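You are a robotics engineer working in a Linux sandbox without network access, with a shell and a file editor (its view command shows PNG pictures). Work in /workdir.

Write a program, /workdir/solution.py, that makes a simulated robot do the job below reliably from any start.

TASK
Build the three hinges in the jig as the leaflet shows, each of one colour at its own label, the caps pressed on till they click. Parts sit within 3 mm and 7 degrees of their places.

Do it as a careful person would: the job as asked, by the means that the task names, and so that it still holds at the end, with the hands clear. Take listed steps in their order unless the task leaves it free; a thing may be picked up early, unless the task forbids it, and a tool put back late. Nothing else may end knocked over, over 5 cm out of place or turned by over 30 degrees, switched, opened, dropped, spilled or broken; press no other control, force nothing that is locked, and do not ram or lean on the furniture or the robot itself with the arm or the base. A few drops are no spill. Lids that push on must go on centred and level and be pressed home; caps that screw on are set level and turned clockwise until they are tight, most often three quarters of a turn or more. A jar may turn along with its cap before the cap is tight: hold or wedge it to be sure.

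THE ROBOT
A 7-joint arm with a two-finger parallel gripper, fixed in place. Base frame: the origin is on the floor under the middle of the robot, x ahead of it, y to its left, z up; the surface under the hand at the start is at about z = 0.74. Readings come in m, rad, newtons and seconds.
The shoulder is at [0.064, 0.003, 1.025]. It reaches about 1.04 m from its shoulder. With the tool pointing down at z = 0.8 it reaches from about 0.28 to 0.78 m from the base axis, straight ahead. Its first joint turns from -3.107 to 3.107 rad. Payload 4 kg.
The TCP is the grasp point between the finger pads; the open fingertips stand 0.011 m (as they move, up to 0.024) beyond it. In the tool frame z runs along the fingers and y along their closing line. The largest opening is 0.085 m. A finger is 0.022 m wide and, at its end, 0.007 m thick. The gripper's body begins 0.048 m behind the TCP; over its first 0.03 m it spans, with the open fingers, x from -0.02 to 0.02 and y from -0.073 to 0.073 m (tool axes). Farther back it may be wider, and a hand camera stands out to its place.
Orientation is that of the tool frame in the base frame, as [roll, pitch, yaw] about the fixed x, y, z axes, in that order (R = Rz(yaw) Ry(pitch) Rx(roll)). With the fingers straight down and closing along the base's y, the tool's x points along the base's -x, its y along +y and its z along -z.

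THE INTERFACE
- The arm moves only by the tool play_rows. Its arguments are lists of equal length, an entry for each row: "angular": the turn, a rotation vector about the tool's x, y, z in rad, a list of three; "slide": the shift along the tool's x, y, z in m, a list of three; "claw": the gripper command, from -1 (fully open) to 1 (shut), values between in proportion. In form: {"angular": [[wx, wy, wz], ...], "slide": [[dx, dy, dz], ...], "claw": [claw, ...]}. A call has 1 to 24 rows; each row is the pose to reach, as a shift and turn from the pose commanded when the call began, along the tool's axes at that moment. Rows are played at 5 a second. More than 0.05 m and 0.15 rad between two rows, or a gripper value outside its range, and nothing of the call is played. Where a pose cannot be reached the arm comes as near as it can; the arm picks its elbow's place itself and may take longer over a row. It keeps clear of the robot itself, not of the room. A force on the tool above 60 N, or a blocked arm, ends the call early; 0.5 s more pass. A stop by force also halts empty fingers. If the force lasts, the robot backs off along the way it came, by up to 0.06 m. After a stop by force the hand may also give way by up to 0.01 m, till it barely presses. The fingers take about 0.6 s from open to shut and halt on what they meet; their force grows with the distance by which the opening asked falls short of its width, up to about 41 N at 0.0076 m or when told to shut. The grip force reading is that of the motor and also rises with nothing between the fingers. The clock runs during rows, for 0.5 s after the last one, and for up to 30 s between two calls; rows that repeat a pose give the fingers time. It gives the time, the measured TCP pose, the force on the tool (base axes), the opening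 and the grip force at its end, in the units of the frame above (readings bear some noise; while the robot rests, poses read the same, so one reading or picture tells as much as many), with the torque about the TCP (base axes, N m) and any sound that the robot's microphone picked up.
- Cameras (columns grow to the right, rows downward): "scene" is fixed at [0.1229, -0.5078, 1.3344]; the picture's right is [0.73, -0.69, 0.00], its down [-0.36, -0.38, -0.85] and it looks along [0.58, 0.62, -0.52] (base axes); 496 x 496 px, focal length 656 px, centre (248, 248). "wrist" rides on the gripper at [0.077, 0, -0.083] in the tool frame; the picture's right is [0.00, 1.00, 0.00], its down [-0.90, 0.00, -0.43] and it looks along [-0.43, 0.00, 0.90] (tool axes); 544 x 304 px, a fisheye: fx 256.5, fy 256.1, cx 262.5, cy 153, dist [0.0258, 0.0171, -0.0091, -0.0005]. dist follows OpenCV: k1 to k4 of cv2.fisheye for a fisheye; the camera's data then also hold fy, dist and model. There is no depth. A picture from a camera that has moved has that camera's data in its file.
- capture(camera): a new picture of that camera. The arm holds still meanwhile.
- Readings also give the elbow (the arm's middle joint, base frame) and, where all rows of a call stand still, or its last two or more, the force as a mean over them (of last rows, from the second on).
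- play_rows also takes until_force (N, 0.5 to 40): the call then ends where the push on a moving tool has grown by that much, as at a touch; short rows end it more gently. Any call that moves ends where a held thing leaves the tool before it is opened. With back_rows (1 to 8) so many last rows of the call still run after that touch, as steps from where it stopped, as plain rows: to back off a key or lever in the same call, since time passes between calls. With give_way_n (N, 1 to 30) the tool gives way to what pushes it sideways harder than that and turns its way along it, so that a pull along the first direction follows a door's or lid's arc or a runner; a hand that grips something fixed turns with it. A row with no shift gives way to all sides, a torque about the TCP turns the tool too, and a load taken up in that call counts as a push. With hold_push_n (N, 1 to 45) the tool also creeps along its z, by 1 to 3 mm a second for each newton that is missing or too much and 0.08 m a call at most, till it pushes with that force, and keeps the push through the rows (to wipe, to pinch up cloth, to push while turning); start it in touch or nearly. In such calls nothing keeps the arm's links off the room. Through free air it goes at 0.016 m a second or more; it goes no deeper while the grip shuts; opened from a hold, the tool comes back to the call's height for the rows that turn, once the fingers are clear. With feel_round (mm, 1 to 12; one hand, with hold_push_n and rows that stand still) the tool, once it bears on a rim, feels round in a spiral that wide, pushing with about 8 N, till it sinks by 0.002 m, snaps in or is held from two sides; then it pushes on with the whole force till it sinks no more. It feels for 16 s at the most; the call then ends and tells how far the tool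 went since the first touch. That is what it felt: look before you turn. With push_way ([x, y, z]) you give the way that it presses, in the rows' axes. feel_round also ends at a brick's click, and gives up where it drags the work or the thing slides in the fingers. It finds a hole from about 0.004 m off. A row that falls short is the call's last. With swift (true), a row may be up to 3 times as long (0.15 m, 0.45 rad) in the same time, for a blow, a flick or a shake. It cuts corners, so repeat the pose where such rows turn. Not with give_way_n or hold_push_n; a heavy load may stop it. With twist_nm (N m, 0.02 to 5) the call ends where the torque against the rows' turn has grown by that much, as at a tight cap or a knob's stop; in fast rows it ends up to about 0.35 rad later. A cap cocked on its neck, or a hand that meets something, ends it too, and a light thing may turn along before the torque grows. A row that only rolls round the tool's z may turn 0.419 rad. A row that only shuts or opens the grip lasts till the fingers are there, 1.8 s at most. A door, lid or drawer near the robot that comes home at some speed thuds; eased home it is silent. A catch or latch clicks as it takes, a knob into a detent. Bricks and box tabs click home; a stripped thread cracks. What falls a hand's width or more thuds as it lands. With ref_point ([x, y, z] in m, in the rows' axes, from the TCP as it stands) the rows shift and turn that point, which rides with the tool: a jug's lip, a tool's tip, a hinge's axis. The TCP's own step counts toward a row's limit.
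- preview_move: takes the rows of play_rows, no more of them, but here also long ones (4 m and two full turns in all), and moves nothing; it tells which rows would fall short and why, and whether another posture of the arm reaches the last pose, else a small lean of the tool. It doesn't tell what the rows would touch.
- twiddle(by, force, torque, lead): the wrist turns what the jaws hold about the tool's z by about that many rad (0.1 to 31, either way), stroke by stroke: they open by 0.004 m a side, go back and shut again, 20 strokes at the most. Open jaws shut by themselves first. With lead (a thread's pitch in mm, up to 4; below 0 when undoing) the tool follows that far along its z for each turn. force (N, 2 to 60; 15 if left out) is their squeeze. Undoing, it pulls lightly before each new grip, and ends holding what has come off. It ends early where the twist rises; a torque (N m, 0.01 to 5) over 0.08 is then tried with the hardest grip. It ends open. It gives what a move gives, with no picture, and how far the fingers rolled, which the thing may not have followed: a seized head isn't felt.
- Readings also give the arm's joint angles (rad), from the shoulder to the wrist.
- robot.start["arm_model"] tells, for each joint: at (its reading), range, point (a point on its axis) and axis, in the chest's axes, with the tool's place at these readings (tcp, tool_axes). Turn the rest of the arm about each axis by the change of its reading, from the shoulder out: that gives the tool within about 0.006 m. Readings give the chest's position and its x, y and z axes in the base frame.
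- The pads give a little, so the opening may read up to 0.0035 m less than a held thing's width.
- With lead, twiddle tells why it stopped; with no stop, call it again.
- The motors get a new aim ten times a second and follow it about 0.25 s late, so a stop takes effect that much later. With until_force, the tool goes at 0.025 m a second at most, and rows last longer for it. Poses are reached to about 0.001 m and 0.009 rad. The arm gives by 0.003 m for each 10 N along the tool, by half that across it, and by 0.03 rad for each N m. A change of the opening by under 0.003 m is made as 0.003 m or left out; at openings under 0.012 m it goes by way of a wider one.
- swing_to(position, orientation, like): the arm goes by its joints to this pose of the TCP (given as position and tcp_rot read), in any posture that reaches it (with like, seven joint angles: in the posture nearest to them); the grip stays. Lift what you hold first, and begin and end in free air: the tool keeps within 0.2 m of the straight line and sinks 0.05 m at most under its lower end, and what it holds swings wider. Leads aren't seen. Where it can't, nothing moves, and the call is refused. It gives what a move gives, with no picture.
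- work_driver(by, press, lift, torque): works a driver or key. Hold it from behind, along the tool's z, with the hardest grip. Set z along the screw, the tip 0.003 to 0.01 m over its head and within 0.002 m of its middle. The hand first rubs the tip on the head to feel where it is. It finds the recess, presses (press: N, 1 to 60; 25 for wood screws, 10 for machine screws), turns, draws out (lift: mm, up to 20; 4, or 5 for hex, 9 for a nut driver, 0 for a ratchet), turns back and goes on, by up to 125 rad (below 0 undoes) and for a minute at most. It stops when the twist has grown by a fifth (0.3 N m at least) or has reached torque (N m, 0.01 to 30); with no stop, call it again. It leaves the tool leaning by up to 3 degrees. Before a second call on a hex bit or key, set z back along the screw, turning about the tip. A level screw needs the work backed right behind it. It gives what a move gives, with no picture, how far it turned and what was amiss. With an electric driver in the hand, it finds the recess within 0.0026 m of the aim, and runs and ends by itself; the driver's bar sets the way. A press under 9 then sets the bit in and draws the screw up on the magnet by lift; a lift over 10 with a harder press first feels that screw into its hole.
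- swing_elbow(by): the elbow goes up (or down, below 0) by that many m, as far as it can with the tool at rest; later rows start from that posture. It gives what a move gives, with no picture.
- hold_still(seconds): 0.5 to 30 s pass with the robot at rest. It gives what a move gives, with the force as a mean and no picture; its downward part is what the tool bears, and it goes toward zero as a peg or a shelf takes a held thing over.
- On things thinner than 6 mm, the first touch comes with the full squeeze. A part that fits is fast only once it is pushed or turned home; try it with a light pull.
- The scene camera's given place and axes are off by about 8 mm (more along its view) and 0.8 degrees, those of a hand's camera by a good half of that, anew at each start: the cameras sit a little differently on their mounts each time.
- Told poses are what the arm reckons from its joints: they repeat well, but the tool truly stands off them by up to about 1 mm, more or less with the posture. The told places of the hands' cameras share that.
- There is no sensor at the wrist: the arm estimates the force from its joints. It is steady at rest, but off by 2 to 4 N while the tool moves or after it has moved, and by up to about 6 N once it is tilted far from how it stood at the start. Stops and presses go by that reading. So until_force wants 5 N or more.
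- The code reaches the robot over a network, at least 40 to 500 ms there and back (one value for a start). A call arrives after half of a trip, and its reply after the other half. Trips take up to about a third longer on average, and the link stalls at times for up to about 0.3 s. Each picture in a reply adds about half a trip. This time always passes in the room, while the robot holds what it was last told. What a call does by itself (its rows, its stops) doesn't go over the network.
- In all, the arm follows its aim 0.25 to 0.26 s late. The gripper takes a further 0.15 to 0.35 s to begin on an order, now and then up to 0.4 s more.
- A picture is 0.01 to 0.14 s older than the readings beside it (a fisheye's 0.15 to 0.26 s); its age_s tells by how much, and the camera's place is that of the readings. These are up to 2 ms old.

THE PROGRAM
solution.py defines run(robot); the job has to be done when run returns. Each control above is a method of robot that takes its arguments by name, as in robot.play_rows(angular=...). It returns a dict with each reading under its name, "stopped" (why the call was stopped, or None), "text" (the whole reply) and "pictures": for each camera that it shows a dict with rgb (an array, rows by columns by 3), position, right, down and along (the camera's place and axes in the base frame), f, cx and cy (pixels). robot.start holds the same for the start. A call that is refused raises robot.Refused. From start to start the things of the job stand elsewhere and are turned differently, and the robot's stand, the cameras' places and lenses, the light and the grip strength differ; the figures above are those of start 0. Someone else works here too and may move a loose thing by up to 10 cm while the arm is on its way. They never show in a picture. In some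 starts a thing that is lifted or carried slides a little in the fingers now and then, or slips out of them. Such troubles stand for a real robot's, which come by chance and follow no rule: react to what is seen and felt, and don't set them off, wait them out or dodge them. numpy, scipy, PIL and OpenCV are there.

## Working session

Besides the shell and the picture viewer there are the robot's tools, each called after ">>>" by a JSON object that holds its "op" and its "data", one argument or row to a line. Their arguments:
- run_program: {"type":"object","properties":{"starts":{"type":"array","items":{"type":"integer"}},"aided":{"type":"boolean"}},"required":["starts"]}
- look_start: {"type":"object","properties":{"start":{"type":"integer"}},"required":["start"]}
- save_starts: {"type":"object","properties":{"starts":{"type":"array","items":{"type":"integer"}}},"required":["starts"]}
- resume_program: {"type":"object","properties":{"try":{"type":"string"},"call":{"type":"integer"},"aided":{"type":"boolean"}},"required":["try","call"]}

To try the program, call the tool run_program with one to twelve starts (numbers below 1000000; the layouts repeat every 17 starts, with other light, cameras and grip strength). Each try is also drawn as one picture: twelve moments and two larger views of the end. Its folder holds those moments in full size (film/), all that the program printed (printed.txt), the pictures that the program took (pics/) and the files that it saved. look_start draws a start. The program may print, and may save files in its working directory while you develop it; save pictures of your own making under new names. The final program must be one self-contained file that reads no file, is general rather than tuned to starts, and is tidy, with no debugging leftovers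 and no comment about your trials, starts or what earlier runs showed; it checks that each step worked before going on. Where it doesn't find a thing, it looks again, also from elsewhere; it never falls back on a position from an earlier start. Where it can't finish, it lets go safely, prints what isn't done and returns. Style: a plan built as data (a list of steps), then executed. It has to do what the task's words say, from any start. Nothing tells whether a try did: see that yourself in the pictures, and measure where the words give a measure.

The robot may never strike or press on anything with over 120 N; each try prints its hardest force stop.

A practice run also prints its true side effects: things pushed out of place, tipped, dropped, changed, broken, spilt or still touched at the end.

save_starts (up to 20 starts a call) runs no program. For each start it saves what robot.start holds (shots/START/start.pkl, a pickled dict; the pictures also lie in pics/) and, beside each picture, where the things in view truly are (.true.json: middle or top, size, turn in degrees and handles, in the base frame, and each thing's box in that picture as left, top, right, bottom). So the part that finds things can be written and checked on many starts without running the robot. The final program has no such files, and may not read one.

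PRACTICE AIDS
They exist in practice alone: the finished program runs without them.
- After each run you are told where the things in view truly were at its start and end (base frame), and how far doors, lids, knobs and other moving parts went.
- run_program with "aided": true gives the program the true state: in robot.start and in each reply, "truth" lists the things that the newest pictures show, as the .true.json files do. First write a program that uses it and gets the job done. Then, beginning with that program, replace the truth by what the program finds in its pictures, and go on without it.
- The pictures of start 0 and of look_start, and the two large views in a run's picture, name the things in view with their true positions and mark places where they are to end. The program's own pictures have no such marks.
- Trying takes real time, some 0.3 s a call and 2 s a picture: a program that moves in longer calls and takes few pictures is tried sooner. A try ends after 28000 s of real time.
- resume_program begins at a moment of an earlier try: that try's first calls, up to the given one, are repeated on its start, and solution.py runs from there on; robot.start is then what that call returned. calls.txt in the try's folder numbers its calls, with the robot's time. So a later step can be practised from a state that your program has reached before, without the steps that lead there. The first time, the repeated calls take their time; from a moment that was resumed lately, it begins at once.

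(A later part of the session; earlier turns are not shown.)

```bash
cd /workdir && cat src/f_planner.py; cat dev/debug.py dev/lg.py dev/util.py dev/build.sh
```

```text
# ---------------------------------------------------------------- planning

GAPE = 14.0         # how much wider than a part the fingers open
HOVER = 55.0        # how high above a grasp the hand stops to look
MARGIN = 4.0        # what the body of the hand keeps from things
SET_DOWN_COST = 3.0

# A pinch closes along the y axis of its frame, which is given in the part's frame.
Pinch = namedtuple('Pinch', 'frame width cost')
# A grip is the tool's pose in the part's frame.
Grasp = namedtuple('Grasp', 'grip width cost')
# A place is where a part is let go: how deep it goes in, and into or onto which host.
Place = namedtuple('Place', 'pose depth host', defaults=(0.0, None))
Move = namedtuple('Move', 'cost grasp start place', defaults=(None, None, None))


def leaf_pinches(tip, height, slope):
    """Across the knuckle; from end to end; and lengthwise, for a leaf that stands or lies on either face."""
    middle, length, lengthwise = (tip - KNUCKLE) / 2, tip + KNUCKLE, turn('z', PI / 2)
    return ([Pinch(shift(z=27) @ turn('z', skew), 2 * KNUCKLE, abs(skew)) for skew in (0, -0.24, 0.24, -0.48, 0.48)]
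            + [Pinch(shift(5, 0, LEAF_HEIGHT / 2) @ turn('x', PI / 2), LEAF_HEIGHT, 0.5),
               Pinch(shift(middle, 0, height) @ lengthwise, length, 1.0)]
            + [Pinch(turn('z', face * slope) @ shift(middle, -face * 4.8, height) @ lengthwise, length, 1.5)
               for face in (-1, 1)])


PINCHES = {
    'square leaf': leaf_pinches(44.8, 27, 0.147),
    'round leaf': leaf_pinches(39.7, 18, 0.169),
    'pin': [Pinch(shift(z=44), 7.8, 0)],
    'washer': [Pinch(shift(z=3.5), 17.6, 0)],
    'cap': [Pinch(shift(z=13.8), 17.5, 0)],
}


@functools.cache
def hand_boxes(opening, margin):
    """The hand as arrays of low and high corners, all corners, and the margin that each box keeps."""
    boxes = fingers(opening) + HAND_BODY
    margins = np.array([0, 0] + [margin - 2.5] * 4 + [margin] * len(HAND_BODY))
    return (np.array([box.low for box in boxes]), np.array([box.high for box in boxes]),
            np.vstack([box.corners() for box in boxes]), margins)


def hand_gaps(points, opening, margin=MARGIN):
    """How far points, in the tool's frame, stay outside the hand and its margins."""
    lows, highs, _, margins = hand_boxes(round(opening, 1), margin)
    excess = np.maximum(lows - points[:, None], points[:, None] - highs)
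    return (norm(np.maximum(excess, 0), axis=2) + np.minimum(excess.max(2), 0) - margins).min(1)


@functools.cache
def grasps_of(kind):
    """Every pinch from every side, with the part deep in the pads or near a corner of them."""
    return [Grasp(pinch.frame @ turn('y', angle) @ turn('z', flip) @ shift(aside, 0, depth - fingertip(pinch.width)),
                  pinch.width, pinch.cost + 2.5 / depth + 2 / (11 - abs(aside)))
            for pinch, angle, flip, depth, aside in itertools.product(
                PINCHES[kind], np.linspace(0, 2 * PI, 44, endpoint=False), (0, PI), (2.5, 4.5, 7, 10), (0, -4, 4, -8, 8))]


def end_over_end(thing):
    middle = shift(z=thing.own_shape.middle[2])
    return thing.pose @ middle @ turn('x', PI) @ inv(middle)


def yaws(where, count):
    return [where @ turn('z', yaw) for yaw in np.linspace(0, 2 * PI, count, endpoint=False)]


class Space:
    """The room that the hand has on the bench, leaving out the part that it handles."""

    def __init__(self, bench, handled=None, margin=MARGIN):
        self.bench, self.margin = bench, margin
        clouds = [(moved(slab.pose, slab.shape.bounds.edges(None, 4)[:, :3]), 0.5) for slab in bench.slabs]
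        clouds += [(thing.points(), 0.7 if thing.placed else 2.5) for thing in bench.parts if thing is not handled]
        clouds += [(holder.points(), 0.7) for holder in bench.holders]
        if handled and handled.holder:
            clouds.append((handled.bare_holder().points(), 0.7))
        clutter = bench.clutter
        for part in bench.parts:
            clutter = clutter[norm((clutter - part.middle)[:, :2], axis=1) > part.shape.radius + 25]
        clouds += [(bench.leaflet.points(), 8.0), (clutter + CLUTTER_HEIGHT * UP, 8.0), (clutter + 15 * UP, 8.0)]
        self.points = np.vstack([points for points, _ in clouds])
        self.halos = np.concatenate([np.full(len(points), halo) for points, halo in clouds])

    def crowding(self, tool, opening):
        """0 where the hand is well clear, up to 1 where it only just fits, and infinite where it does not."""
        _, _, corners, margins = hand_boxes(round(opening, 1), self.margin)
        corners = moved(tool, corners)
        if (corners[:, 2] - np.repeat(margins, 8) < self.bench.floor(corners) - 0.4).any():
            return math.inf
        points = moved(inv(tool), self.points)
        near = (abs(points[:, 0] - 18) < 98) & (abs(points[:, 1]) < 93) & (points[:, 2] < 45)
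        gaps = hand_gaps(points[near], opening, self.margin) - self.halos[near]
        if gaps.min(initial=1) < 0:
            return math.inf
        return 1 - gaps[self.halos[near] > 1].min(initial=10) / 10

    def lets_pass(self, tool, opening, load=None):
        """Whether the hand, with some play, and the thing that it carries are clear of everything."""
        if load:
            points = load.points()
            near = norm(self.points - load.middle, axis=1) < load.shape.radius + 20
            if (points[:, 2] < self.bench.floor(points) + 8).any() or (load.distance(self.points[near]) < 8).any():
                return False
        return self.crowding(tool, opening) < 0.7 and self.crowding(shift(z=-10) @ tool, opening) < math.inf

    def free_spots(self, near, count):
        """Level spots with much room around them, at an easy reach."""
        length, width, _ = self.bench.board.shape.bounds.high
        spots = moved(self.bench.board.pose, lattice(np.arange(-length, length, 20), np.arange(-width - 110, width, 20), [0]))
        spots[:, 2] = self.bench.floor(spots)
        tree = KDTree(self.points[:, :2])
        room, tall_room = tree.query(spots[:, :2])[0], KDTree(self.points[self.halos > 0.6, :2]).query(spots[:, :2])[0]
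        costs = (abs(norm(spots[:, :2], axis=1) - 520) + 0.1 * norm(spots - near, axis=1) - np.minimum(tall_room, 150)
                 + 1e3 * (room < 45) + 1e3 * (spots[:, 2] > self.bench.floors[1]))
        chosen = []
        for spot in spots[costs.argsort()]:
            if all(norm(spot - other) > 90 for other in chosen):
                chosen.append(spot)
        return [shift(*spot) for spot in chosen[:count]]


class Station:
    """The ways to hold a part at one of some places, worked out as they are asked for."""

    def __init__(self, planner, places, care=1.0):
        self.planner, self.places, self.known = planner, places, {}
        upward = np.einsum('pi,gij->gpj', [place.pose[2] for place in places], planner.grips)
        pitch, roll = np.arccos(np.clip(-upward[..., 2], -1, 1)), abs(upward[..., 1])
        self.bounds = np.where((pitch < 1.1) & (roll < 0.35), care * pitch ** 2 + 20 * roll ** 2, math.inf)

    def best(self, index):
        """The least cost of a grasp here, and the place for it."""
        if index not in self.known:
            self.known[index] = self.work_out(self.planner.grasps[index], self.bounds[index])
        return self.known[index]

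    def work_out(self, grasp, bounds):
        arm, space = self.planner.arm, self.planner.space
        options = [(bound + arm.strain(place.pose @ grasp.grip), place)
                   for bound, place in zip(bounds, self.places) if bound < math.inf]
        best = math.inf, None
        for cost, place in sorted(options, key=lambda option: option[0]):
            tool, wide = place.pose @ grasp.grip, grasp.width + GAPE
            for lift, opening in ((0, grasp.width), (0, wide), (HOVER / 2, wide), (HOVER, wide)):
                if cost < best[0]:
                    cost += space.crowding(shift(z=lift) @ tool, opening) / 2
            if cost < best[0] and arm.joints(shift(z=HOVER) @ tool) is not None:
                best = cost, place
        return best


class Planner:
    """Finds the next move of a part: to its seat, or else to where it can be gripped anew."""

    def __init__(self, arm, bench, part, margin):
        self.arm, self.bench, self.part, self.space = arm, bench, part, Space(bench, part, margin)
        self.grasps = grasps_of(part.kind)
        self.grips = np.array([grasp.grip for grasp in self.grasps])
        self.costs = np.array([grasp.cost for grasp in self.grasps])

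    def alike(self, place):
        """The places that are the same to the part: a turned part may face any way."""
        return [place._replace(pose=where) for where in yaws(place.pose, 1 if self.part.kind in LEAVES else 24)]

    def fits_in_hand(self, grasp):
        return hand_gaps(moved(inv(grasp.grip), self.part.own_shape.skin), grasp.width + 0.8).min() > 0

    def link(self, start, end, limit=math.inf):
        """The cheapest move from one station to another."""
        leaving, arriving = self.costs + start.bounds.min(1), end.bounds.min(1)
        best = Move(limit)
        for index in (leaving + arriving).argsort():
            if leaving[index] + arriving[index] >= best.cost:
                break
            cost, source = start.best(index)
            cost += self.costs[index]
            if cost + arriving[index] < best.cost:
                extra, place = end.best(index)
                if cost + extra < best.cost and self.fits_in_hand(self.grasps[index]):
                    best = Move(cost + extra, self.grasps[index], source.pose, place)
        return best

    def set_downs(self):
        """Where the part can be stood up, and where it can be laid down."""
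        kind = self.part.kind
        spots = [where for spot in self.space.free_spots(self.part.middle, 2) for where in yaws(spot, 12)]
        stands = [Place(spot) for spot in spots]
        if kind in ('pin', 'cap'):
            stands = [Place(holder.pose, holder.shape.bounds.high[2], holder)
                      for holder in self.bench.holders if holder.kind == kind + ' holder']
        lying = [Thing(kind, spot @ rest.pose) for rest in RESTS for spot in spots
                 if rest.kind == kind and rest.pose[2, 2] < 0.5]
        return stands, [Place(where) for thing in lying for where in (thing.pose, end_over_end(thing))]

    def next_move(self, seat):
        poses = [self.part.pose] + [end_over_end(self.part)] * (self.part.kind == 'pin' and not self.part.holder)
        start = Station(self, [place for where in poses for place in self.alike(Place(where))])
        onward = Station(self, self.alike(seat), care=4)
        best = self.link(start, onward)
        for count, places in enumerate(self.set_downs(), 1):
            toll = count * SET_DOWN_COST
            if best.cost < toll + 1:
                break
            for place in places:
                halt = Station(self, self.alike(place))
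                first = self.link(start, halt, best.cost - toll)
                second = self.link(halt, onward, best.cost - toll - first.cost) if first.grasp else first
                if second.grasp:
                    best = first._replace(cost=first.cost + second.cost + toll)
            if places:
                onward = Station(self, [other for place in places for other in self.alike(place)])
        return best


def plan_move(arm, bench, part, seat):
    for margin in (MARGIN, MARGIN / 2, 0):
        move = Planner(arm, bench, part, margin).next_move(seat)
        if move.grasp:
            return move
    raise Trouble(f'the hand finds no way to take the {part.kind}')


import pickle as _pk, traceback as _tb, time as _time
np.set_printoptions(suppress=True, precision=2, linewidth=200)
_LOG = []; _F = None; _R = None
def _say(*a):
    print('[%d]' % _R.n, *a, file=_F, flush=True)
class _Spy:
    def __init__(s, robot): s.robot, s.start, s.Refused, s.n, s.truth = robot, robot.start, robot.Refused, 0, None
    def __getattr__(s, name):
        f = getattr(s.robot, name)
        def call(**k):
            r = f(**k); s.n += 1
            if r.get('pictures'): s.truth = r.get('truth')
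            extra = [l for l in r['text'].split('\n') if any(w in l for w in ('heard', 'reach', 'short', 'stopped', 'left', 'felt', 'slip'))]
            if (extra or r.get('stopped')) and name != 'swing_elbow': _say('   ', name, [e[:110] for e in extra] or r.get('stopped'))
            _LOG.append(dict(n=s.n, call=name, args=k, reply={a: b for a, b in r.items() if a != 'pictures'}))
            return r
        return call
def _wrap(cls, name, after=None, before=None):
    f = getattr(cls, name)
    def g(self, *a, **k):
        pre = before(self, *a) if before else None
        try: r = f(self, *a, **k)
        except Trouble as e:
            _say('TROUBLE in', name, e); raise
        if after: after(self, r, pre, *a)
        return r
    setattr(cls, name, g)
def _d(a, b): return untwist(inv(a) @ b) * [1, 1, 1, 1e3, 1e3, 1e3]
def _true(part):
    if not _R.truth: return ''
    m = moved(part.pose, part.own_shape.middle)
    ts = [t for t in _R.truth if part.kind.split()[0] in t['name'] and 'centre' in t]
    if not ts: return ''
    t = min(ts, key=lambda t: norm(np.array(t['centre']) * 1e3 - m))
    return 'off %s tilt %s/%.0f' % ((m - np.array(t['centre']) * 1e3).round(1), t.get('tilt'), math.degrees(angle_between(part.pose[:3, 2], UP)))
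def _desc(T): return 'r%.0f p%.0f h%.0f' % (norm(T[:2, 3]), math.degrees(math.atan2(T[2, 0], -T[2, 2])), math.degrees(bearing(T[:3, 0])))
def _keep(tag, b, view, **k):
    _LOG.append(dict(n=_R.n, tag=tag, picture=view.picture, mount=b.mount, opening=b.arm.opening, at=b.arm.at,
                     things=[(t.kind, t.pose, t.holder) for t in b.bench.scenery], **k))
def _a_look(b, v, pre): b._view = v; _keep('look', b, v)
_wrap(Builder, 'look', _a_look)
def _plain(t): return dict(kind=t.kind, pose=t.pose, holder=t.holder, paint=t.paint, hinge=t.hinge, placed=t.placed)
def _state(b):
    n = b.bench
    return dict(n=_R.n, mount=b.mount, aim=b.arm.aim, claw=b.arm.claw, board=(n.board.pose, n.board.shape.bounds.low, n.board.shape.bounds.high), jig=n.jig.pose, leaflet=n.leaflet.pose,
                parts=[_plain(t) for t in n.parts], holders=[_plain(t) for t in n.holders], labels=n.labels, clutter=n.clutter.astype(np.float32), model=_R.start.get('arm_model'))
def _a_survey(b, r, pre):
    _say('mount', _d(np.eye(4), b.mount), 'parts', len(b.bench.parts), 'holders', len(b.bench.holders))
_wrap(Builder, 'survey', _a_survey)
_wrap(Bench, 'find_parts', lambda b, r, pre, *a: _say('found', len(b.parts), [(p.kind, p.hinge, p.middle.round().tolist()) for p in b.parts if not p.placed and not any(p is q for q in pre)] if pre else ''), lambda b, *a: list(b.parts))
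def _b_mount(b, kind, hinge):
    _say('=====', kind, hinge); _LOG.append(dict(n=_R.n, tag='state', step=(kind, hinge), state=_state(b)))
_wrap(Builder, 'mount_part', None, _b_mount)
_wrap(Builder, 'pick', lambda b, r, pre, part, m: _say('picked w %.1f' % b.arm.opening, 'grip change', _d(m.grasp.grip, b.grip)),
      lambda b, part, m: _say('plan c%.1f g%.1f w%.0f' % (m.cost, m.grasp.cost, m.grasp.width), _desc(m.start @ m.grasp.grip), '->', _desc(m.place.pose @ m.grasp.grip), m.place.host and m.place.host.kind))
def _a_locate(b, r, pre, part, v):
    _say('locate', (part.pose[:3, 3] - pre[:3, 3]), 'e%.2f' % evidence(part, [v], b.bench.scenery).share, _true(part)); _keep('locate', b, v, part=(part.kind, part.pose, part.holder), prior=pre)
_wrap(Builder, 'locate', _a_locate, lambda b, part, v: part.pose)
_wrap(Builder, 'inspect', lambda b, r, pre, part: _say('inspect', _d(pre, part.pose), _true(part)), lambda b, part: part.pose)
def _a_grip(b, r, pre, v):
    foot = inv(b.grip)[:3, 3] - inv(pre)[:3, 3]
    _say('in hand foot', foot, 'turn', untwist(inv(b.grip) @ pre)[3:] * 1e3, 'e%.2f' % evidence(b.carried(v.tool), [v], []).share, _true(b.carried(v.tool))); _keep('grip', b, v, part=(b.held.kind, v.tool @ inv(b.grip), False), prior=v.tool @ inv(pre))
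_wrap(Builder, 'measure_grip', _a_grip, lambda b, v: b.grip)
def _a_aim(b, r, pre, place, v):
    b._goal = r @ b.grip @ inv(v.tool) @ b.arm.at; _say('host shift', r[:3, 3] - place.pose[:3, 3]); _keep('host', b, v, goal=r, prior=place.pose, host=place.host and (place.host.kind, place.host.pose))
_wrap(Builder, 'aim_at', _a_aim)
def _a_lower(b, goal, pre, place):
    goal = b._goal
    foot = inv(b.grip)[:3, 3]
    _say('lowered: foot off', moved(b.arm.at, foot) - moved(goal, foot), 'force', b.arm.force, 'w %.1f' % b.arm.opening)
_wrap(Builder, 'lower_into', _a_lower)
_wrap(Builder, 'press', lambda b, r, pre: _say('press', r, 'moved', b.arm.at[:3, 3] - pre[0][:3, 3], 'peak', max([o['reply']['force'][2] for o in _LOG if 'reply' in o and o['n'] > pre[1]] or [0]), 'force', b.arm.force), lambda b: (b.arm.at, _R.n))
_wrap(Arm, 'feel_way_in', lambda a, r, pre: _say('FEEL', a.at[:3, 3] - pre[:3, 3], a.force), lambda a: a.at)
def _a_check(b, r, pre, part, seat):
    _say('seat', r, _d(pre, part.pose), 'e%.2f' % evidence(part, [b._view], b.bench.scenery).share, _true(part)); _keep('seat', b, b._view, part=(part.kind, part.pose, False), prior=pre)
_wrap(Builder, 'is_seated', _a_check, lambda b, part, seat: part.pose)
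_wrap(Builder, 'way_to', lambda b, r, pre, g: r[0] and _say('TIGHT way', r[0], _desc(b.arm.aim), _desc(g)))
PLAN = [s._replace(action=getattr(Builder, s.action.__name__)) if s.action.__name__ != 'g' else s for s in PLAN]
_run = run
def run(robot):
    global _F, _R
    _F = open('trace.txt', 'w'); _R = _Spy(robot); t0 = _time.time()
    try: _run(_R)
    except Exception: _say(_tb.format_exc()); print('CRASH', _tb.format_exc()[-300:])
    finally:
        _say('real time', _time.time() - t0); _pk.dump(_LOG, open('log.pkl', 'wb'))
from util import *
def LOG(run): return pickle.load(open(glob.glob('/workdir/runs/'+run+'*')[0]+'/log.pkl','rb'))
def view(o): return View(o['picture'],o['mount'] if o['mount'] is not None else np.eye(4),o['opening'],1.5)
def steps(L,a,b):
    for o in L:
        if 'reply' in o and a<=o['n']<=b:
            r=o['reply'];print(o['n'],o['call'][:4],(np.array(r['position'])*1e3).round(1),np.round(r['force'],1),np.round(np.array(r['tcp_rot'])*1e3),'w%.1f'%(r['gripper_width']*1e3),[l[:60] for l in r['text'].split('\n') if 'heard' in l or 'stopped' in l] or '')
def restore(st):
    b=Bench();bp,lo,hi=st['board'];b.board=Thing('board',bp,shape=Shape([Box(*zip(lo,hi))],spacing=20));b.jig=Thing('jig',st['jig']);b.leaflet=Thing('leaflet',st['leaflet'])
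    def T(d):
        t=Thing(d['kind'],d['pose'],d['holder']);t.paint,t.hinge,t.placed=d['paint'],d['hinge'],d['placed'];return t
    b.parts=[T(d) for d in st['parts']];b.holders=[T(d) for d in st['holders']];b.labels=st['labels'];b.clutter=st['clutter'];return b
import sys,pickle,json,time,glob
sys.path.insert(0,'/workdir/dev')
from main import *
import main
from show import sheet
np.set_printoptions(suppress=True,precision=2,linewidth=170)
def truth(k):
    T={}
    for c in ('scene','wrist'):
        for t in json.load(open('/workdir/shots/%d/pics/000_%s.true.json'%(k%17,c)))['things']:
            if 'centre' in t: T[(t['name'],tuple(t['centre']))]=t
    return list(T.values())
def draw(view,things,scenery=(),sc=3,col=(255,0,0)):
    im=cv2.resize(view.picture['rgb'],None,fx=sc,fy=sc,interpolation=cv2.INTER_CUBIC).copy()
    for t in things:
        P,uv,n,_=view.trace(t,scenery)
        for p in uv: cv2.circle(im,tuple(np.round((p+.5)*sc-.5).astype(int)),1 if sc>3 else 0,col,-1)
    return im
def crop(view,things,at,r=40,sc=5,scenery=()):
    im=draw(view,things,scenery,sc);c=(view.pixels(np.array([at]))[0]*sc).astype(int)
    im=cv2.copyMakeBorder(im,*[r*sc]*4,cv2.BORDER_CONSTANT)
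    c=np.clip(c,0,np.array(im.shape[1::-1])-2*r*sc)
    return im[c[1]:c[1]+2*r*sc,c[0]:c[0]+2*r*sc]
#!/bin/bash
cd /workdir; cat src/*.py > dev/main.py; cat dev/main.py "$@" > solution.py
```

```bash
cd /workdir && cat src/g_job.py
```

```text
# ---------------------------------------------------------------- the job

# Where each kind of part sits over the floor of its pocket, how far it slides to
# get there, on which kind of part, and from how high above that it is let go.
Seat = namedtuple('Seat', 'pose depth host drop')
SEATS = {
    'square leaf': Seat(shift(), 12.0, None, 0.0),
    'pin': Seat(shift(z=14), 22.0, 'square leaf', 0.0),
    'washer': Seat(shift(z=36), 31.0, 'pin', 3.5),
    'round leaf': Seat(shift(z=41) @ turn('z', PI), 26.0, 'pin', 0.0),
    'cap': Seat(shift(z=70.3), 6.7, 'round leaf', 0.0),
}

# The rounds of the camera over the board: the lines that it follows, its heading
# against the board's y axis, and how far around the board it searches.
Sweep = namedtuple('Sweep', 'lines heading margin')
SWEEPS = [Sweep((-115, 50), 0.0, 80), Sweep((-240, -70, 90), 0.6, 200), Sweep((-280, -130, 20, 120), -0.6, 250)]
TRUE_ENOUGH = 0.06      # how far a leaf may be turned from its place
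STRAIGHT_DOWN = 0.44    # the pitch of the hand at which its camera looks straight down
DETOURS = [(0, 0), (30, 0), (60, 0), (60, 50), (100, 0), (100, 70), (140, 40), (140, 140), (180, 240)]


class Builder:
    """Carries out the steps of the plan. A step that does not work raises Trouble."""

    def __init__(self, robot):
        self.robot, self.arm, self.bench = robot, Arm(robot), Bench()
        self.mount = None                       # how the camera sits, once that is measured
        self.held = self.grip = None            # the part in the hand, and the tool's pose in its frame

    # ------------------------------------------------ moving and looking

    def carried(self, tool):
        return self.held and Thing(self.held.kind, tool @ inv(self.grip))

    def expect(self, arrived, complaint):
        """Raises Trouble if the part has left the hand or a move has not arrived."""
        if self.held and not arrived:
            self.arm.rest()
        if self.held and self.arm.opening < 4:
            kind, self.held = self.held.kind, None
            raise Trouble(f'the {kind} slipped out of the hand')
        if not arrived:
            raise Trouble(complaint)

    def way_to(self, goal):
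        """Stretches of a path in joint space, raised and drawn in as far as it takes to be clear."""
        arm, space = self.arm, Space(self.bench, self.held)

        def stretch(a, b):
            return lambda t: arm.tool_at(a + t * (b - a))

        def blocked(path):
            count = math.ceil(norm(path(1)[:3, 3] - path(0)[:3, 3]) / 12) + 8
            return sum(not space.lets_pass(tool, arm.opening, self.carried(tool))
                       for tool in map(path, np.linspace(0, 1, count)))

        ways = []
        for lift, pull in DETOURS:
            raised = [shift(*-pull * unit(end[:3, 3] * (1, 1, 0)) + lift * UP) @ end for end in (arm.aim, goal)]
            stops = [arm.joints(arm.aim, PI)] + [arm.joints(tool, 0.15) for tool in raised + [goal]]
            if all(stop is not None for stop in stops):
                paths = [stretch(a, b) for a, b in zip(stops, stops[1:]) if norm(a - b) > 1e-4]
                ways.append((sum(map(blocked, paths)), paths))
                if not ways[-1][0]:
                    break
        return min(ways, key=lambda way: way[0], default=(0, None))

    def travel(self, goal):
        tight, paths = self.way_to(goal)
        self.expect(paths is not None, 'there is no way for the hand')
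        for path in paths:
            self.expect(self.arm.follow(path, 30, **({'until_force': 2 * TOUCH} if tight else {})),
                        'the arm was stopped on its way')
        self.arm.lift_elbow()

    def look(self):
        self.expect(self.arm.rest(), 'the arm does not come to rest')
        picture = self.robot.capture(camera='wrist')['pictures']['wrist']
        return self.view_of(picture, self.arm.opening)

    def view_of(self, picture, opening):
        return View(picture, np.eye(4), opening, 6) if self.mount is None else View(picture, self.mount, opening, 1.5)

    def look_at(self, target, distance, heading, pitch):
        """Takes a picture of the target, with the hand as near to this heading and pitch as it can be."""
        sight, options, space = (pointing(heading, pitch) @ CAMERA)[:3, 2], [], Space(self.bench)
        for swerve, tilt, back in itertools.product(np.radians(range(-180, 180, 15)), np.radians(range(-25, 60, 10)), (0, 50)):
            camera = pointing(heading + swerve, tilt) @ CAMERA
            tool = shift(*target - (distance + back) * camera[:3, 2] - camera[:3, 3]) @ pointing(heading + swerve, tilt)
            options.append((4 * angle_between(camera[:3, 2], sight) + abs(swerve) + back / 50 + self.arm.strain(tool), tool))
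        for cost, tool in sorted(options, key=lambda option: option[0]):
            if cost < math.inf and space.lets_pass(shift(z=-10) @ tool, self.arm.opening):
                self.travel(tool)
                return [self.look()]
        return []

    @property
    def outward(self):
        return bearing(self.bench.board.pose[:3, 1])

    @property
    def home(self):
        shoulder = self.arm.shoulder
        return shift(*shoulder) @ turn('z', bearing(self.bench.board.pose[:3, 3] - shoulder)) @ shift(420) @ pointing(0, 0)

    def sweep(self, sweep):
        self.arm.grip(WIDEST)
        length = self.bench.board.shape.bounds.high[0] + sweep.margin - 145
        xs, views = spread(-length, length, 160), []
        for y in sweep.lines:
            for x in xs:
                views += self.look_at(moved(self.bench.board.pose, (x, y, 0)), 280, self.outward + sweep.heading, STRAIGHT_DOWN)
            xs = xs[::-1]
        return views

    # ------------------------------------------------ finding things

    def survey(self):
        """Finds the board, the jig and the parts, and measures how the camera sits on the hand."""
        bench = self.bench
        scene = self.robot.capture(camera='scene') if bench.board else self.robot.start
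        bench.find_board(Chart([View(scene['pictures']['scene'])], shift(400), 700, 1100, 4))
        self.arm.swing(self.home)
        views = self.sweep(SWEEPS[0])
        bench.find_board(bench.chart(views, 140, 2))

        rough = bench.spot_jig(views)
        target = (moved(rough, JIG_HEIGHT * UP) + moved(bench.board.pose, (0, -70, 10))) / 2
        close = [view for heading, pitch in ((1, 0.1), (2.1, -0.1), (-1, 0.1), (-2.1, -0.1), (0, 0.7))
                 for view in self.look_at(target, 215, self.outward + heading, pitch)]
        self.mount = bench.find_jig(rough, close + best_views(target, views, 2))

        views, close = ([self.view_of(view.picture, WIDEST) for view in group] for group in (views, close))
        bench.find_board(bench.chart(views, 140, 2))
        bench.read_labels(views + close)
        bench.find_surroundings(views)
        bench.find_parts(views + close, SWEEPS[0].margin)

    def find(self, kind, hinge):
        """The loose part for a hinge. If it is not known, the camera goes further and further round."""
        for sweep in [None] + SWEEPS:
            if sweep:
                self.bench.find_parts(self.sweep(sweep), sweep.margin)
            loose = [part for part in self.bench.parts if part.kind == kind and not part.placed and part.hinge in (None, hinge)]
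            if loose:
                return min(loose, key=lambda part: part.hinge is None)
        raise Trouble(f'no {kind} is to be found')

    def confirm(self, part, views):
        if self.bench.judge(part, views).share < 0.8 * LEAST_SHARE[part.kind]:
            self.bench.forget(part)
            raise Trouble(f'the {part.kind} is not where it should be')

    def inspect(self, part):
        """Takes a close look at a part that does not stand, and sees which of its ends is which."""
        axis = bearing(part.pose[:3, 2])
        views = [view for heading, pitch in ((self.outward, STRAIGHT_DOWN), (axis, -0.25), (axis + PI, -0.25))
                 for view in self.look_at(part.middle, 175, heading, pitch)]
        others = [thing for thing in self.bench.scenery if thing is not part]
        guesses = [Thing(part.kind, part.pose)]
        if part.pose[2, 2] < 0.7:
            guesses.append(Thing(part.kind, end_over_end(part)))
        for guess in guesses:
            fit([guess], views, others, FREE, (8, 6, 5, 4, 3, 3, 2, 2, 1.5, 1.5))
        part.pose = max(guesses, key=lambda guess: evidence(guess, views, others).weight).pose
        self.confirm(part, views)

    def locate(self, part, view):
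        align(part, [view], self.bench.scenery, (4, 4, 0, 0, 0, 0.09 * (part.kind in LEAVES)))
        fit([part], [view], self.bench.scenery, RESTING, (3, 3, 2, 2, 1.5))
        self.confirm(part, [view])

    def measure_grip(self, view):
        """Sees how the part sits between the fingers: nearly as it was taken, unless it has slipped."""
        kept, slipped = self.carried(view.tool), self.carried(view.tool)
        pads = view.tool @ shift(z=fingertip(self.arm.opening) - 5)
        pivot = 0.18 * (kept.shape.radius > 20)      # the tilt of a short part does not show
        align(slipped, [view], [], (0, 0, 9, 0, pivot, 0), pads)
        fit([slipped], [view], [], (0.5, 0.4, 3, 0.005, 0.006 + pivot / 2, 0.02), (3, 2, 2, 1.5), pads)
        slip = untwist(inv(pads) @ slipped.pose @ inv(kept.pose) @ pads)
        fit([kept], [view], [], (0.6, 0.4, 0.2, 0.005, 0.006, 0.02), (3, 2, 2, 1.5), pads)
        has_slipped = ((abs(slip[2]) > 1.3 or abs(slip[4]) > 0.04)
                       and evidence(slipped, [view], []).share > evidence(kept, [view], []).share - 0.05)
        self.grip = inv((slipped if has_slipped else kept).pose) @ view.tool

    def aim_at(self, place, view):
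        """The place, shifted to where the picture shows the mouth or the tip of its host."""
        if place.host is None:
            return place.pose
        host, others = copy.copy(place.host), [thing for thing in self.bench.scenery if thing is not place.host]
        mouth, lean = place.pose @ shift(z=place.depth), 0.02 if host.placed else 1e-4
        fit([host], [view], others, (1.5, 1.5, 0.01, lean, lean, 0.02), (4, 3, 2, 1.5), mouth)
        return shift(*moved(host.pose @ inv(place.host.pose), mouth[:3, 3]) - mouth[:3, 3]) @ place.pose

    def is_seated(self, part, seat):
        """Looks whether a part that has been let go is down on its seat and faces the right way."""
        view, scenery = self.look(), self.bench.scenery
        upright, base = part.pose, shift(*part.pose[:3, 3])
        align(part, [view], scenery, (0, 0, 6, 0, 0, 0.18 * (part.kind in LEAVES)), base)
        fit([part], [view], scenery, (0.4, 0.4, 1, 0.02, 0.02, 0.05), (3, 2, 2, 1.5), base)
        error = untwist(inv(upright) @ part.pose)
        self.confirm(part, [view])
        if error[2] < 2.5 and abs(error[5]) < TRUE_ENOUGH:
            part.pose = shift(z=-error[2]) @ part.pose
            return True
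        return False

    # ------------------------------------------------ handling parts

    def take_hold(self, part, grasp):
        arm = self.arm
        self.travel(shift(z=HOVER) @ part.pose @ grasp.grip)
        arm.grip(grasp.width + GAPE)
        view = self.look()
        self.locate(part, view)

        goal = part.pose @ grasp.grip @ inv(view.tool) @ arm.at
        arm.steer(goal, fingertip(grasp.width) * UP, (HOVER - 10, 12, 4, 0))
        if norm(arm.at[:3, 3] - goal[:3, 3]) < 3:
            arm.grip(0)
        if abs(arm.opening - grasp.width) > 4:
            self.bench.forget(part)
            raise Trouble(f'the fingers did not get hold of the {part.kind}')
        off_goal = (inv(goal) @ arm.at)[:3, 3]
        self.held, self.grip = part, grasp.grip @ shift(*off_goal * (1, 0, 1))      # the pads centre it along y

    def pick(self, part, move):
        part.pose = move.start
        self.take_hold(part, move.grasp)
        self.bench.remove(part)
        self.expect(self.arm.rise(HOVER), f'the {part.kind} does not come free')

    def lower_into(self, place):
        """Brings the held part over its place, aims by a picture, and slides it down."""
        arm = self.arm
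        for _ in range(3):
            tool = place.pose @ self.grip
            aside = unit(tool[:3, 0] * (1, 1, 0)) * -14 + unit(tool[:3, 1] * (1, 1, 0)) * 10
            self.travel(shift(*aside + (place.depth + 18) * UP) @ tool)
            view = self.look()
            self.measure_grip(view)
            goal = self.aim_at(place, view) @ self.grip @ inv(view.tool) @ arm.at
            foot = inv(self.grip)[:3, 3]

            def is_in():
                return moved(arm.at, foot)[2] - moved(goal, foot)[2] < max(0.55 * place.depth, 3)

            if arm.steer(goal, foot, place.depth + np.array([14, 9, 5, 2])):
                arm.slide(shift(z=-place.depth - 3) @ arm.aim, 5, until_force=TOUCH)
            if not is_in():
                self.expect(True, '')
                if not place.host:
                    return
                arm.feel_way_in()
            if is_in():
                return
            self.expect(arm.rise(12), f'the {self.held.kind} is stuck')
        raise Trouble(f'the {self.held.kind} does not go in')

    def press(self):
        """Presses the held cap down, if the hand is upright enough for that, and tells whether it clicked."""
        return self.arm.opening > 4 and self.arm.at[2, 2] < -math.cos(0.47) and self.arm.press_till_click()

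    def let_go(self):
        self.held = None
        self.arm.grip(max(self.arm.opening, 8) + GAPE)
        self.arm.rise(HOVER)

    def seat(self, kind, hinge):
        seat = SEATS[kind]
        host = self.bench.placed(seat.host, hinge) if seat.host else self.bench.jig
        where = shift(z=seat.drop) @ self.bench.jig.pose @ POCKETS[hinge] @ seat.pose
        if seat.host:
            where[:2, 3] = moved(host.pose, host.shape.bounds.high[2] * UP)[:2]
        return Place(where, seat.depth - seat.drop, host)

    def mount_part(self, kind, hinge):
        """Puts a part on its hinge, by way of set-downs where it needs another grip."""
        seat = self.seat(kind, hinge)
        for _ in range(5):
            part = self.find(kind, hinge)
            part.hinge = hinge
            if not is_upright(part):
                self.inspect(part)
            move = plan_move(self.arm, self.bench, part, seat)
            self.pick(part, move)
            self.lower_into(move.place)
            on_hinge = move.place.host is seat.host
            clicked = on_hinge and kind == 'cap' and self.press()
            self.let_go()
            self.bench.add(part, shift(z=-SEATS[kind].drop * on_hinge) @ move.place.pose, move.place.host)
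            if clicked or on_hinge and kind != 'cap' and self.is_seated(part, seat):
                part.placed = True
                return
        raise Trouble(f'the {kind} could not be brought home')

    def set_down(self):
        """Lowers what the hand holds on a free spot, as it hangs."""
        arm, lowest = self.arm, self.carried(self.arm.aim).points()[:, 2].min()
        spot, = Space(self.bench).free_spots(arm.aim[:3, 3], 1)
        over = shift(z=arm.aim[2, 3] - lowest + 30) @ pose(arm.aim[:3, :3])
        self.travel(min((where @ over for where in yaws(spot, 24)), key=arm.strain))
        arm.slide(shift(z=-33) @ arm.aim, 5, until_force=TOUCH)

    def recover(self):
        """Empties the hand and gets it clear of the bench."""
        if self.held:
            with contextlib.suppress(Trouble):
                self.set_down()
        self.let_go()

    def withdraw(self):
        self.travel(self.home)


Step = namedtuple('Step', 'name action arguments')
PLAN = ([Step('survey the bench', Builder.survey, ())]
        + [Step(f'put the {kind} on hinge {hinge + 1}', Builder.mount_part, (kind, hinge))
           for kind in SEATS for hinge in HINGES]
        + [Step('take the hand away', Builder.withdraw, ())])
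ATTEMPTS = 3


def run(robot):
    builder = Builder(robot)
    for index, step in enumerate(PLAN):
        for _ in range(ATTEMPTS):
            try:
                step.action(builder, *step.arguments)
                break
            except Trouble as trouble:
                print(f'{step.name}: {trouble}')
                builder.recover()
        else:
            print('Not done:', '; '.join(step.name for step in PLAN[index:-1]))
            return
    print('The three hinges are built.')
```

```bash
cd /workdir && for s in 4 5; do echo "#### $s"; cut -c1-170 runs/013_start$s/trace.txt | grep -v "host shift" | grep -n -B8 -A3 -E "TROUBLE|FEEL|TIGHT" | cut -d- -f2- | head -90; done
```

```text
#### 4
[73] ===== square leaf 1
[73] plan c0.5 g0.4 w18 r552 p0 h-3 -> r725 p-0 h-120 jig
[77] locate [-0.15 -0.18  0.  ] e0.84 off [-1.   0.4  0.4] tilt 0/0
[83] picked w 17.2 grip change [ 0.14 -0.   -0.49  0.    0.    0.  ]
[89] in hand foot [-0.6   0.02 -0.05] turn [-4.08 -1.05  0.91] e0.62 off [-0.4 -0.1  0.3] tilt 0/0
[94]     play_rows ['stopped in row 4: the force on the tool changed by as much as was asked; the commanded pose now lies on the ro']
[95]     play_rows ['stopped in row 5: it sank and bears again, or is held from two sides; the commanded pose is now the measured o']
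[96]     play_rows ['stopped in row 3: the force on the tool changed by as much as was asked; the commanded pose now lies on the ro']
12.1] [ 0.9 -1.3  1.6]
[96] lowered: foot off [ 0.05  0.77 -0.46] force [ 0.9 -1.3  1.6] w 17.2
[100] seat True [ 0.11 -0.11  0.    2.7   8.37 -0.86] e0.72 off [-1.1  0.1  0.3] tilt 0/1
[100] ===== square leaf 2
-
[166] ===== pin 2
[166] plan c0.9 g0.4 w8 r586 p16 h0 -> r773 p16 h-75 square leaf
[170] locate [ 0.25 -0.14  0.  ] e0.61 off [-0.7  0.6  1.9] tilt 0/0
[176] picked w 8.0 grip change [-0.17  0.   -0.49  0.    0.    0.  ]
[181] in hand foot [ 3.6  -0.02  2.54] turn [ 0.12 95.11  0.45] e0.16 off [-0.2 -1.2 -0.5] tilt 0/5
[186]     play_rows ['stopped in row 5: the force on the tool changed by as much as was asked; the commanded pose now lies on the ro']
[187]     play_rows ['stopped in row 5: it sank and bears again, or is held from two sides; the commanded pose is now the measured o']
[188]     play_rows ['stopped in row 4: the force on the tool changed by as much as was asked; the commanded pose now lies on the ro']
7.4   1.3 -26.3] [ 1.  -0.5  1.3]
[188] lowered: foot off [-7.48  1.15 -6.06] force [ 1.  -0.5  1.3] w 8.0
52:[192] TROUBLE in is_seated the pin is not where it should be
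53:[192] TROUBLE in mount_part the pin is not where it should be
[194] ===== pin 2
[226] found 14 []
[290] found 14 []
-
[503] plan c1.2 g0.7 w18 r593 p16 h-0 -> r772 p16 h-75 pin
[507] locate [-0.28 -0.18  0.  ] e0.83 off [-0.8 -0.   0.9] tilt 0/0
[513] picked w 17.6 grip change [-0.8   0.   -0.53  0.    0.    0.  ]
[516] in hand foot [-0.06 -0.07 -0.02] turn [-0.16 -0.16 -0.96] e0.58 off [-0.4 -0.4  0.6] tilt 1/0
[521] lowered: foot off [-0.13  0.16 -2.  ] force [-0.1  0.3  0.9] w 17.6
[525] seat True [-0.08  0.39  0.   -6.86 -7.35  0.02] e0.63 off [-0.4  0.2  0.9] tilt 0/1
[525] ===== round leaf 0
[536] inspect [    0.17    -0.18    36.36 -3131.64    -1.68    23.23] off [-1.2  0.5  0.6] tilt 90/89
94:[536] TROUBLE in mount_part the hand finds no way to take the round leaf
[538] ===== round leaf 0
[548] inspect [-0.1   0.32  0.25 -2.11 -1.38 -2.85] off [-0.8  0.5  0.4] tilt 90/89
97:[548] TROUBLE in mount_part the hand finds no way to take the round leaf
[550] ===== round leaf 0
[561] inspect [-0.07  0.01 -0.08  9.02  1.56  3.15] off [-0.9  0.6  0.5] tilt 90/89
100:[561] TROUBLE in mount_part the hand finds no way to take the round leaf
[563] real time 840.6891570091248
#### 5
[162] ===== pin 0
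[162] plan c0.6 g0.4 w8 r645 p8 h105 -> r752 p8 h40 square leaf
[166] locate [ 0.04  0.15 -0.  ] e0.66 off [-0.3  0.1  2.5] tilt 0/0
[172] picked w 8.1 grip change [ 0.73  0.   -0.49  0.   -0.    0.  ]
[175] in hand foot [ 3.24  0.06 -4.25] turn [ 0.98 82.19  0.62] e0.51 off [-0.3 -0.6  7.1] tilt 0/5
[180]     play_rows ['stopped in row 4: the force on the tool changed by as much as was asked; the commanded pose now lies on the ro']
[181]     play_rows ['stopped in row 5: it sank and bears again, or is held from two sides; the commanded pose is now the measured o']
[182]     play_rows ['stopped in row 4: the force on the tool changed by as much as was asked; the commanded pose now lies on the ro']
7.6 -25.6] [-1.7  1.1  1.6]
[182] lowered: foot off [ 2.01 -8.19  1.77] force [-1.7  1.1  1.6] w 8.1
40:[186] TROUBLE in is_seated the pin is not where it should be
41:[186] TROUBLE in mount_part the pin is not where it should be
[188] ===== pin 0
[188] plan c0.6 g0.4 w8 r638 p8 h90 -> r752 p8 h40 square leaf
[192] locate [-0.    0.02 -0.  ] e0.62 off [ 0.1 -0.3  2.5] tilt 0/0
-
[223] in hand foot [0.56 0.16 0.04] turn [1.98 0.31 0.56] e0.82 off [0.8 0.4 2.3] tilt 0/0
[228] lowered: foot off [0.45 0.03 1.01] force [-1.8 -1.4  4.7] w 8.1
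[232] seat True [-0.03 -0.16  0.    0.99  1.27  0.04] e0.53 off [0.5 0.2 1.5] tilt 0/0
[232] ===== pin 2
[263] found 15 [('pin', None, [219.0, 602.0, 755.0])]
[273] inspect [  -0.47   -0.33   52.71 3129.56    4.65    5.16] off [-337.8  143.5  -45.8] tilt 0/91
[273] plan c5.5 g1.7 w8 r629 p40 h135 -> r697 p-49 h145 square leaf
[278] locate [ 0.18 -1.14 -0.  ] e0.38 off [-337.9  142.1  -45.6] tilt 0/89
61:[283] TROUBLE in pick the fingers did not get hold of the pin
62:[283] TROUBLE in mount_part the fingers did not get hold of the pin
[285] ===== pin 2
[317] found 15 [('pin', None, [218.0, 602.0, 755.0])]
[328] inspect [ -0.33  -0.97  -0.1  -19.85   0.83   2.75] off [-337.8  143.4  -45.6] tilt 0/89
[328] plan c4.8 g1.7 w8 r628 p48 h135 -> r697 p-41 h145 square leaf
[333] locate [-0.55 -2.2  -0.  ] e0.38 off [-338.7  140.9  -45.4] tilt 0/89
68:[338] TROUBLE in pick the fingers did not get hold of the pin
69:[338] TROUBLE in mount_part the fingers did not get hold of the pin
[340] ===== pin 2
[372] found 15 [('pin', None, [648.0, 393.0, 777.0])]
[386] inspect [0.22 1.24 0.43 5.37 8.99 1.37] off [-0.7  0.2  2. ] tilt 90/90
[386] plan c10.9 g1.7 w8 r732 p0 h32 -> r523 p0 h-30 None
[390] locate [-0.55  0.67 -0.  ] e0.43 off [-1.3  1.   1.8] tilt 90/90
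75:[395] TROUBLE in pick the fingers did not get hold of the pin
76:[395] TROUBLE in mount_part the fingers did not get hold of the pin
[397] real time 555.9091501235962
```

```bash
cd /workdir && for s in 13 16; do echo "#### $s"; cut -c1-150 runs/013_start$s/trace.txt | grep -v "host shift" | grep -B7 -A1 -E "TROUBLE in (pick|lower|is_|inspect|locate)|FEEL|TIGHT|no way" | head -70; done; grep -h "in hand" runs/013_start*/trace.txt | cut -c1-110 | awk '{print}' | wc -l
```

```text
#### 13
[113] ===== square leaf 2
[113] plan c1.4 g0.7 w18 r800 p-16 h144 -> r717 p-16 h-76 jig
[117] locate [-0.08  0.25 -0.  ] e0.68 off [ 0.2 -0.4 -0.3] tilt 0/0
[123] picked w 17.9 grip change [-0.2  -0.   -0.49  0.    0.   -0.  ]
[129] in hand foot [-0.14  0.27  0.18] turn [-0.16  0.22 -1.68] e0.61 off [ 0.3 -0.8 -0.5] tilt 0/0
[134]     play_rows ['stopped in row 4: the force on the tool changed by as much as was asked; the commanded pose now lies on the ro']
[136]     play_rows ['stopped in row 3: the force on the tool changed by as much as was asked; the commanded pose now lies on the ro']
[136] FEEL [-8.6 -5.7  0.2] [ 0.4 -1.4 -2.3]
[140] in hand foot [-0.02  0.03  0.02] turn [-2.8  -1.92 -3.31] e0.25 off [-3.6 -0.7 -0.8] tilt 0/0
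[145]     play_rows ['stopped in row 4: the force on the tool changed by as much as was asked; the commanded pose now lies on the ro']
[147]     play_rows ['stopped in row 4: the force on the tool changed by as much as was asked; the commanded pose now lies on the ro']
[147] FEEL [-5.   7.6  0.1] [ 0.3 -1.3 -4. ]
[151] in hand foot [-0.23  0.08  0.07] turn [-3.85 -0.53 -5.08] e0.25 off [-3.8 -0.2 -0.3] tilt 0/0
[156]     play_rows ['stopped in row 4: the force on the tool changed by as much as was asked; the commanded pose now lies on the ro']
[158]     play_rows ['stopped in row 4: the force on the tool changed by as much as was asked; the commanded pose now lies on the ro']
[158] FEEL [-9.  -4.2  0.2] [-2.  -1.6 -1.6]
[159] TROUBLE in lower_into the square leaf does not go in
[159] TROUBLE in mount_part the square leaf does not go in
[165] ===== square leaf 2
[197] found 15 [('square leaf', 2, [722.0, -114.0, 790.0])]
[197] plan c1.3 g1.2 w18 r728 p-0 h-90 -> r715 p-0 h-90 jig
[201] locate [ 1.02  0.5  -0.  ] e0.39 off [ 26.6 -30.6  11.7] tilt 0/0
[206] TROUBLE in pick the fingers did not get hold of the square leaf
[206] TROUBLE in mount_part the fingers did not get hold of the square leaf
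[208] ===== square leaf 2
[240] found 15 [('square leaf', 2, [722.0, -92.0, 790.0])]
[240] plan c1.4 g1.3 w18 r726 p0 h-90 -> r716 p-0 h-90 jig
[244] locate [ 0.93 -0.09 -0.  ] e0.41 off [26.7 -9.4 11.7] tilt 0/0
[249] TROUBLE in pick the fingers did not get hold of the square leaf
[249] TROUBLE in mount_part the fingers did not get hold of the square leaf
#### 16
[83] seat True [ 0.12  0.52 -0.   -1.25 13.19 -4.52] e0.74 off [-0.1  0.4 -0.5] tilt 0/1
[83] ===== square leaf 1
[94] inspect [   1.24   -7.5    35.78 3064.16  397.89   -6.97] off [ 0.4  0.5 -0. ] tilt 92/93
[94] plan c8.0 g2.7 w54 r535 p-44 h103 -> r553 p49 h150 None
[98] locate [-0.05 -0.52  0.  ] e0.78 off [ 0.5 -0.  -0. ] tilt 92/93
[104] picked w 54.0 grip change [-0.27  0.   -0.12 -0.   -0.   -0.  ]
[105]     play_rows ['stopped in row 4: the held thing left the tool; the commanded pose is now the measured one']
[106] TROUBLE in lower_into the square leaf slipped out of the hand
[106] TROUBLE in mount_part the square leaf slipped out of the hand
[108] ===== square leaf 1
[140] found 15 [('square leaf', 1, [465.0, 268.0, 746.0])]
[152] inspect [  0.28   0.1    0.67 -44.41  20.2  120.86] off [ 0.5 -0.3 -3.1] tilt 94/88
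[152] TROUBLE in mount_part the hand finds no way to take the square leaf
[154] ===== square leaf 1
--
[366] lowered: foot off [ 0.07  0.39 -0.9 ] force [ 1.3 -0.9  1.4] w 18.0
[370] seat True [ 0.28  0.42  0.   -4.33  8.82 -0.01] e0.51 off [0.6 0.  0.2] tilt 0/1
[370] ===== round leaf 0
[370] plan c0.5 g0.4 w18 r732 p0 h-98 -> r647 p0 h-70 pin
[374] locate [-0.33 -0.05  0.  ] e0.74 off [ 0.2  0.3 -0.3] tilt 0/0
[380] picked w 17.3 grip change [-0.03  0.   -0.01  0.    0.    0.  ]
[382]     play_rows ['stopped in row 6: the held thing left the tool; the commanded pose is now the measured one']
[383] TROUBLE in lower_into the round leaf slipped out of the hand
[383] TROUBLE in mount_part the round leaf slipped out of the hand
--
[579] lowered: foot off [ 0.71 -0.55  1.38] force [ 1.9 -1.   4.7] w 17.5
[585]     play_rows ['heard: snap']
[586] press True moved [-0.4  0.2 -1.1] peak 22.8 force [ 2.1 -2.1  3. ]
[588] ===== cap 1
[588] plan c0.7 g0.7 w18 r599 p-0 h-15 -> r672 p0 h5 round leaf
[592] locate [ 4.35 -2.7   0.  ] e0.20 off [ 3.7 -1.6  3.1] tilt 94/0
[597]     play_rows ['stopped in row 1: the force on the tool passed its limit at 60 N (the readings are from after the stop); the c']
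[597] TROUBLE in pick the fingers did not get hold of the cap
[597] TROUBLE in mount_part the fingers did not get hold of the cap
[599] ===== cap 1
[631] found 15 [('cap', 1, [660.0, -410.0, 748.0])]
[644] inspect [  0.11  -2.42  -1.43 215.54 182.89   0.67] off [ 105.2 -206.1  -15.4] tilt 94/102
[644] TROUBLE in mount_part the hand finds no way to take the cap
[646] ===== cap 1
[658] inspect [    0.21    -4.1     21.71 -2798.64    -3.82    31.2 ] off [ 105.6 -206.2  -15.6] tilt 94/58
[658] TROUBLE in mount_part the hand finds no way to take the cap
[660] real time 869.2403028011322
39
```

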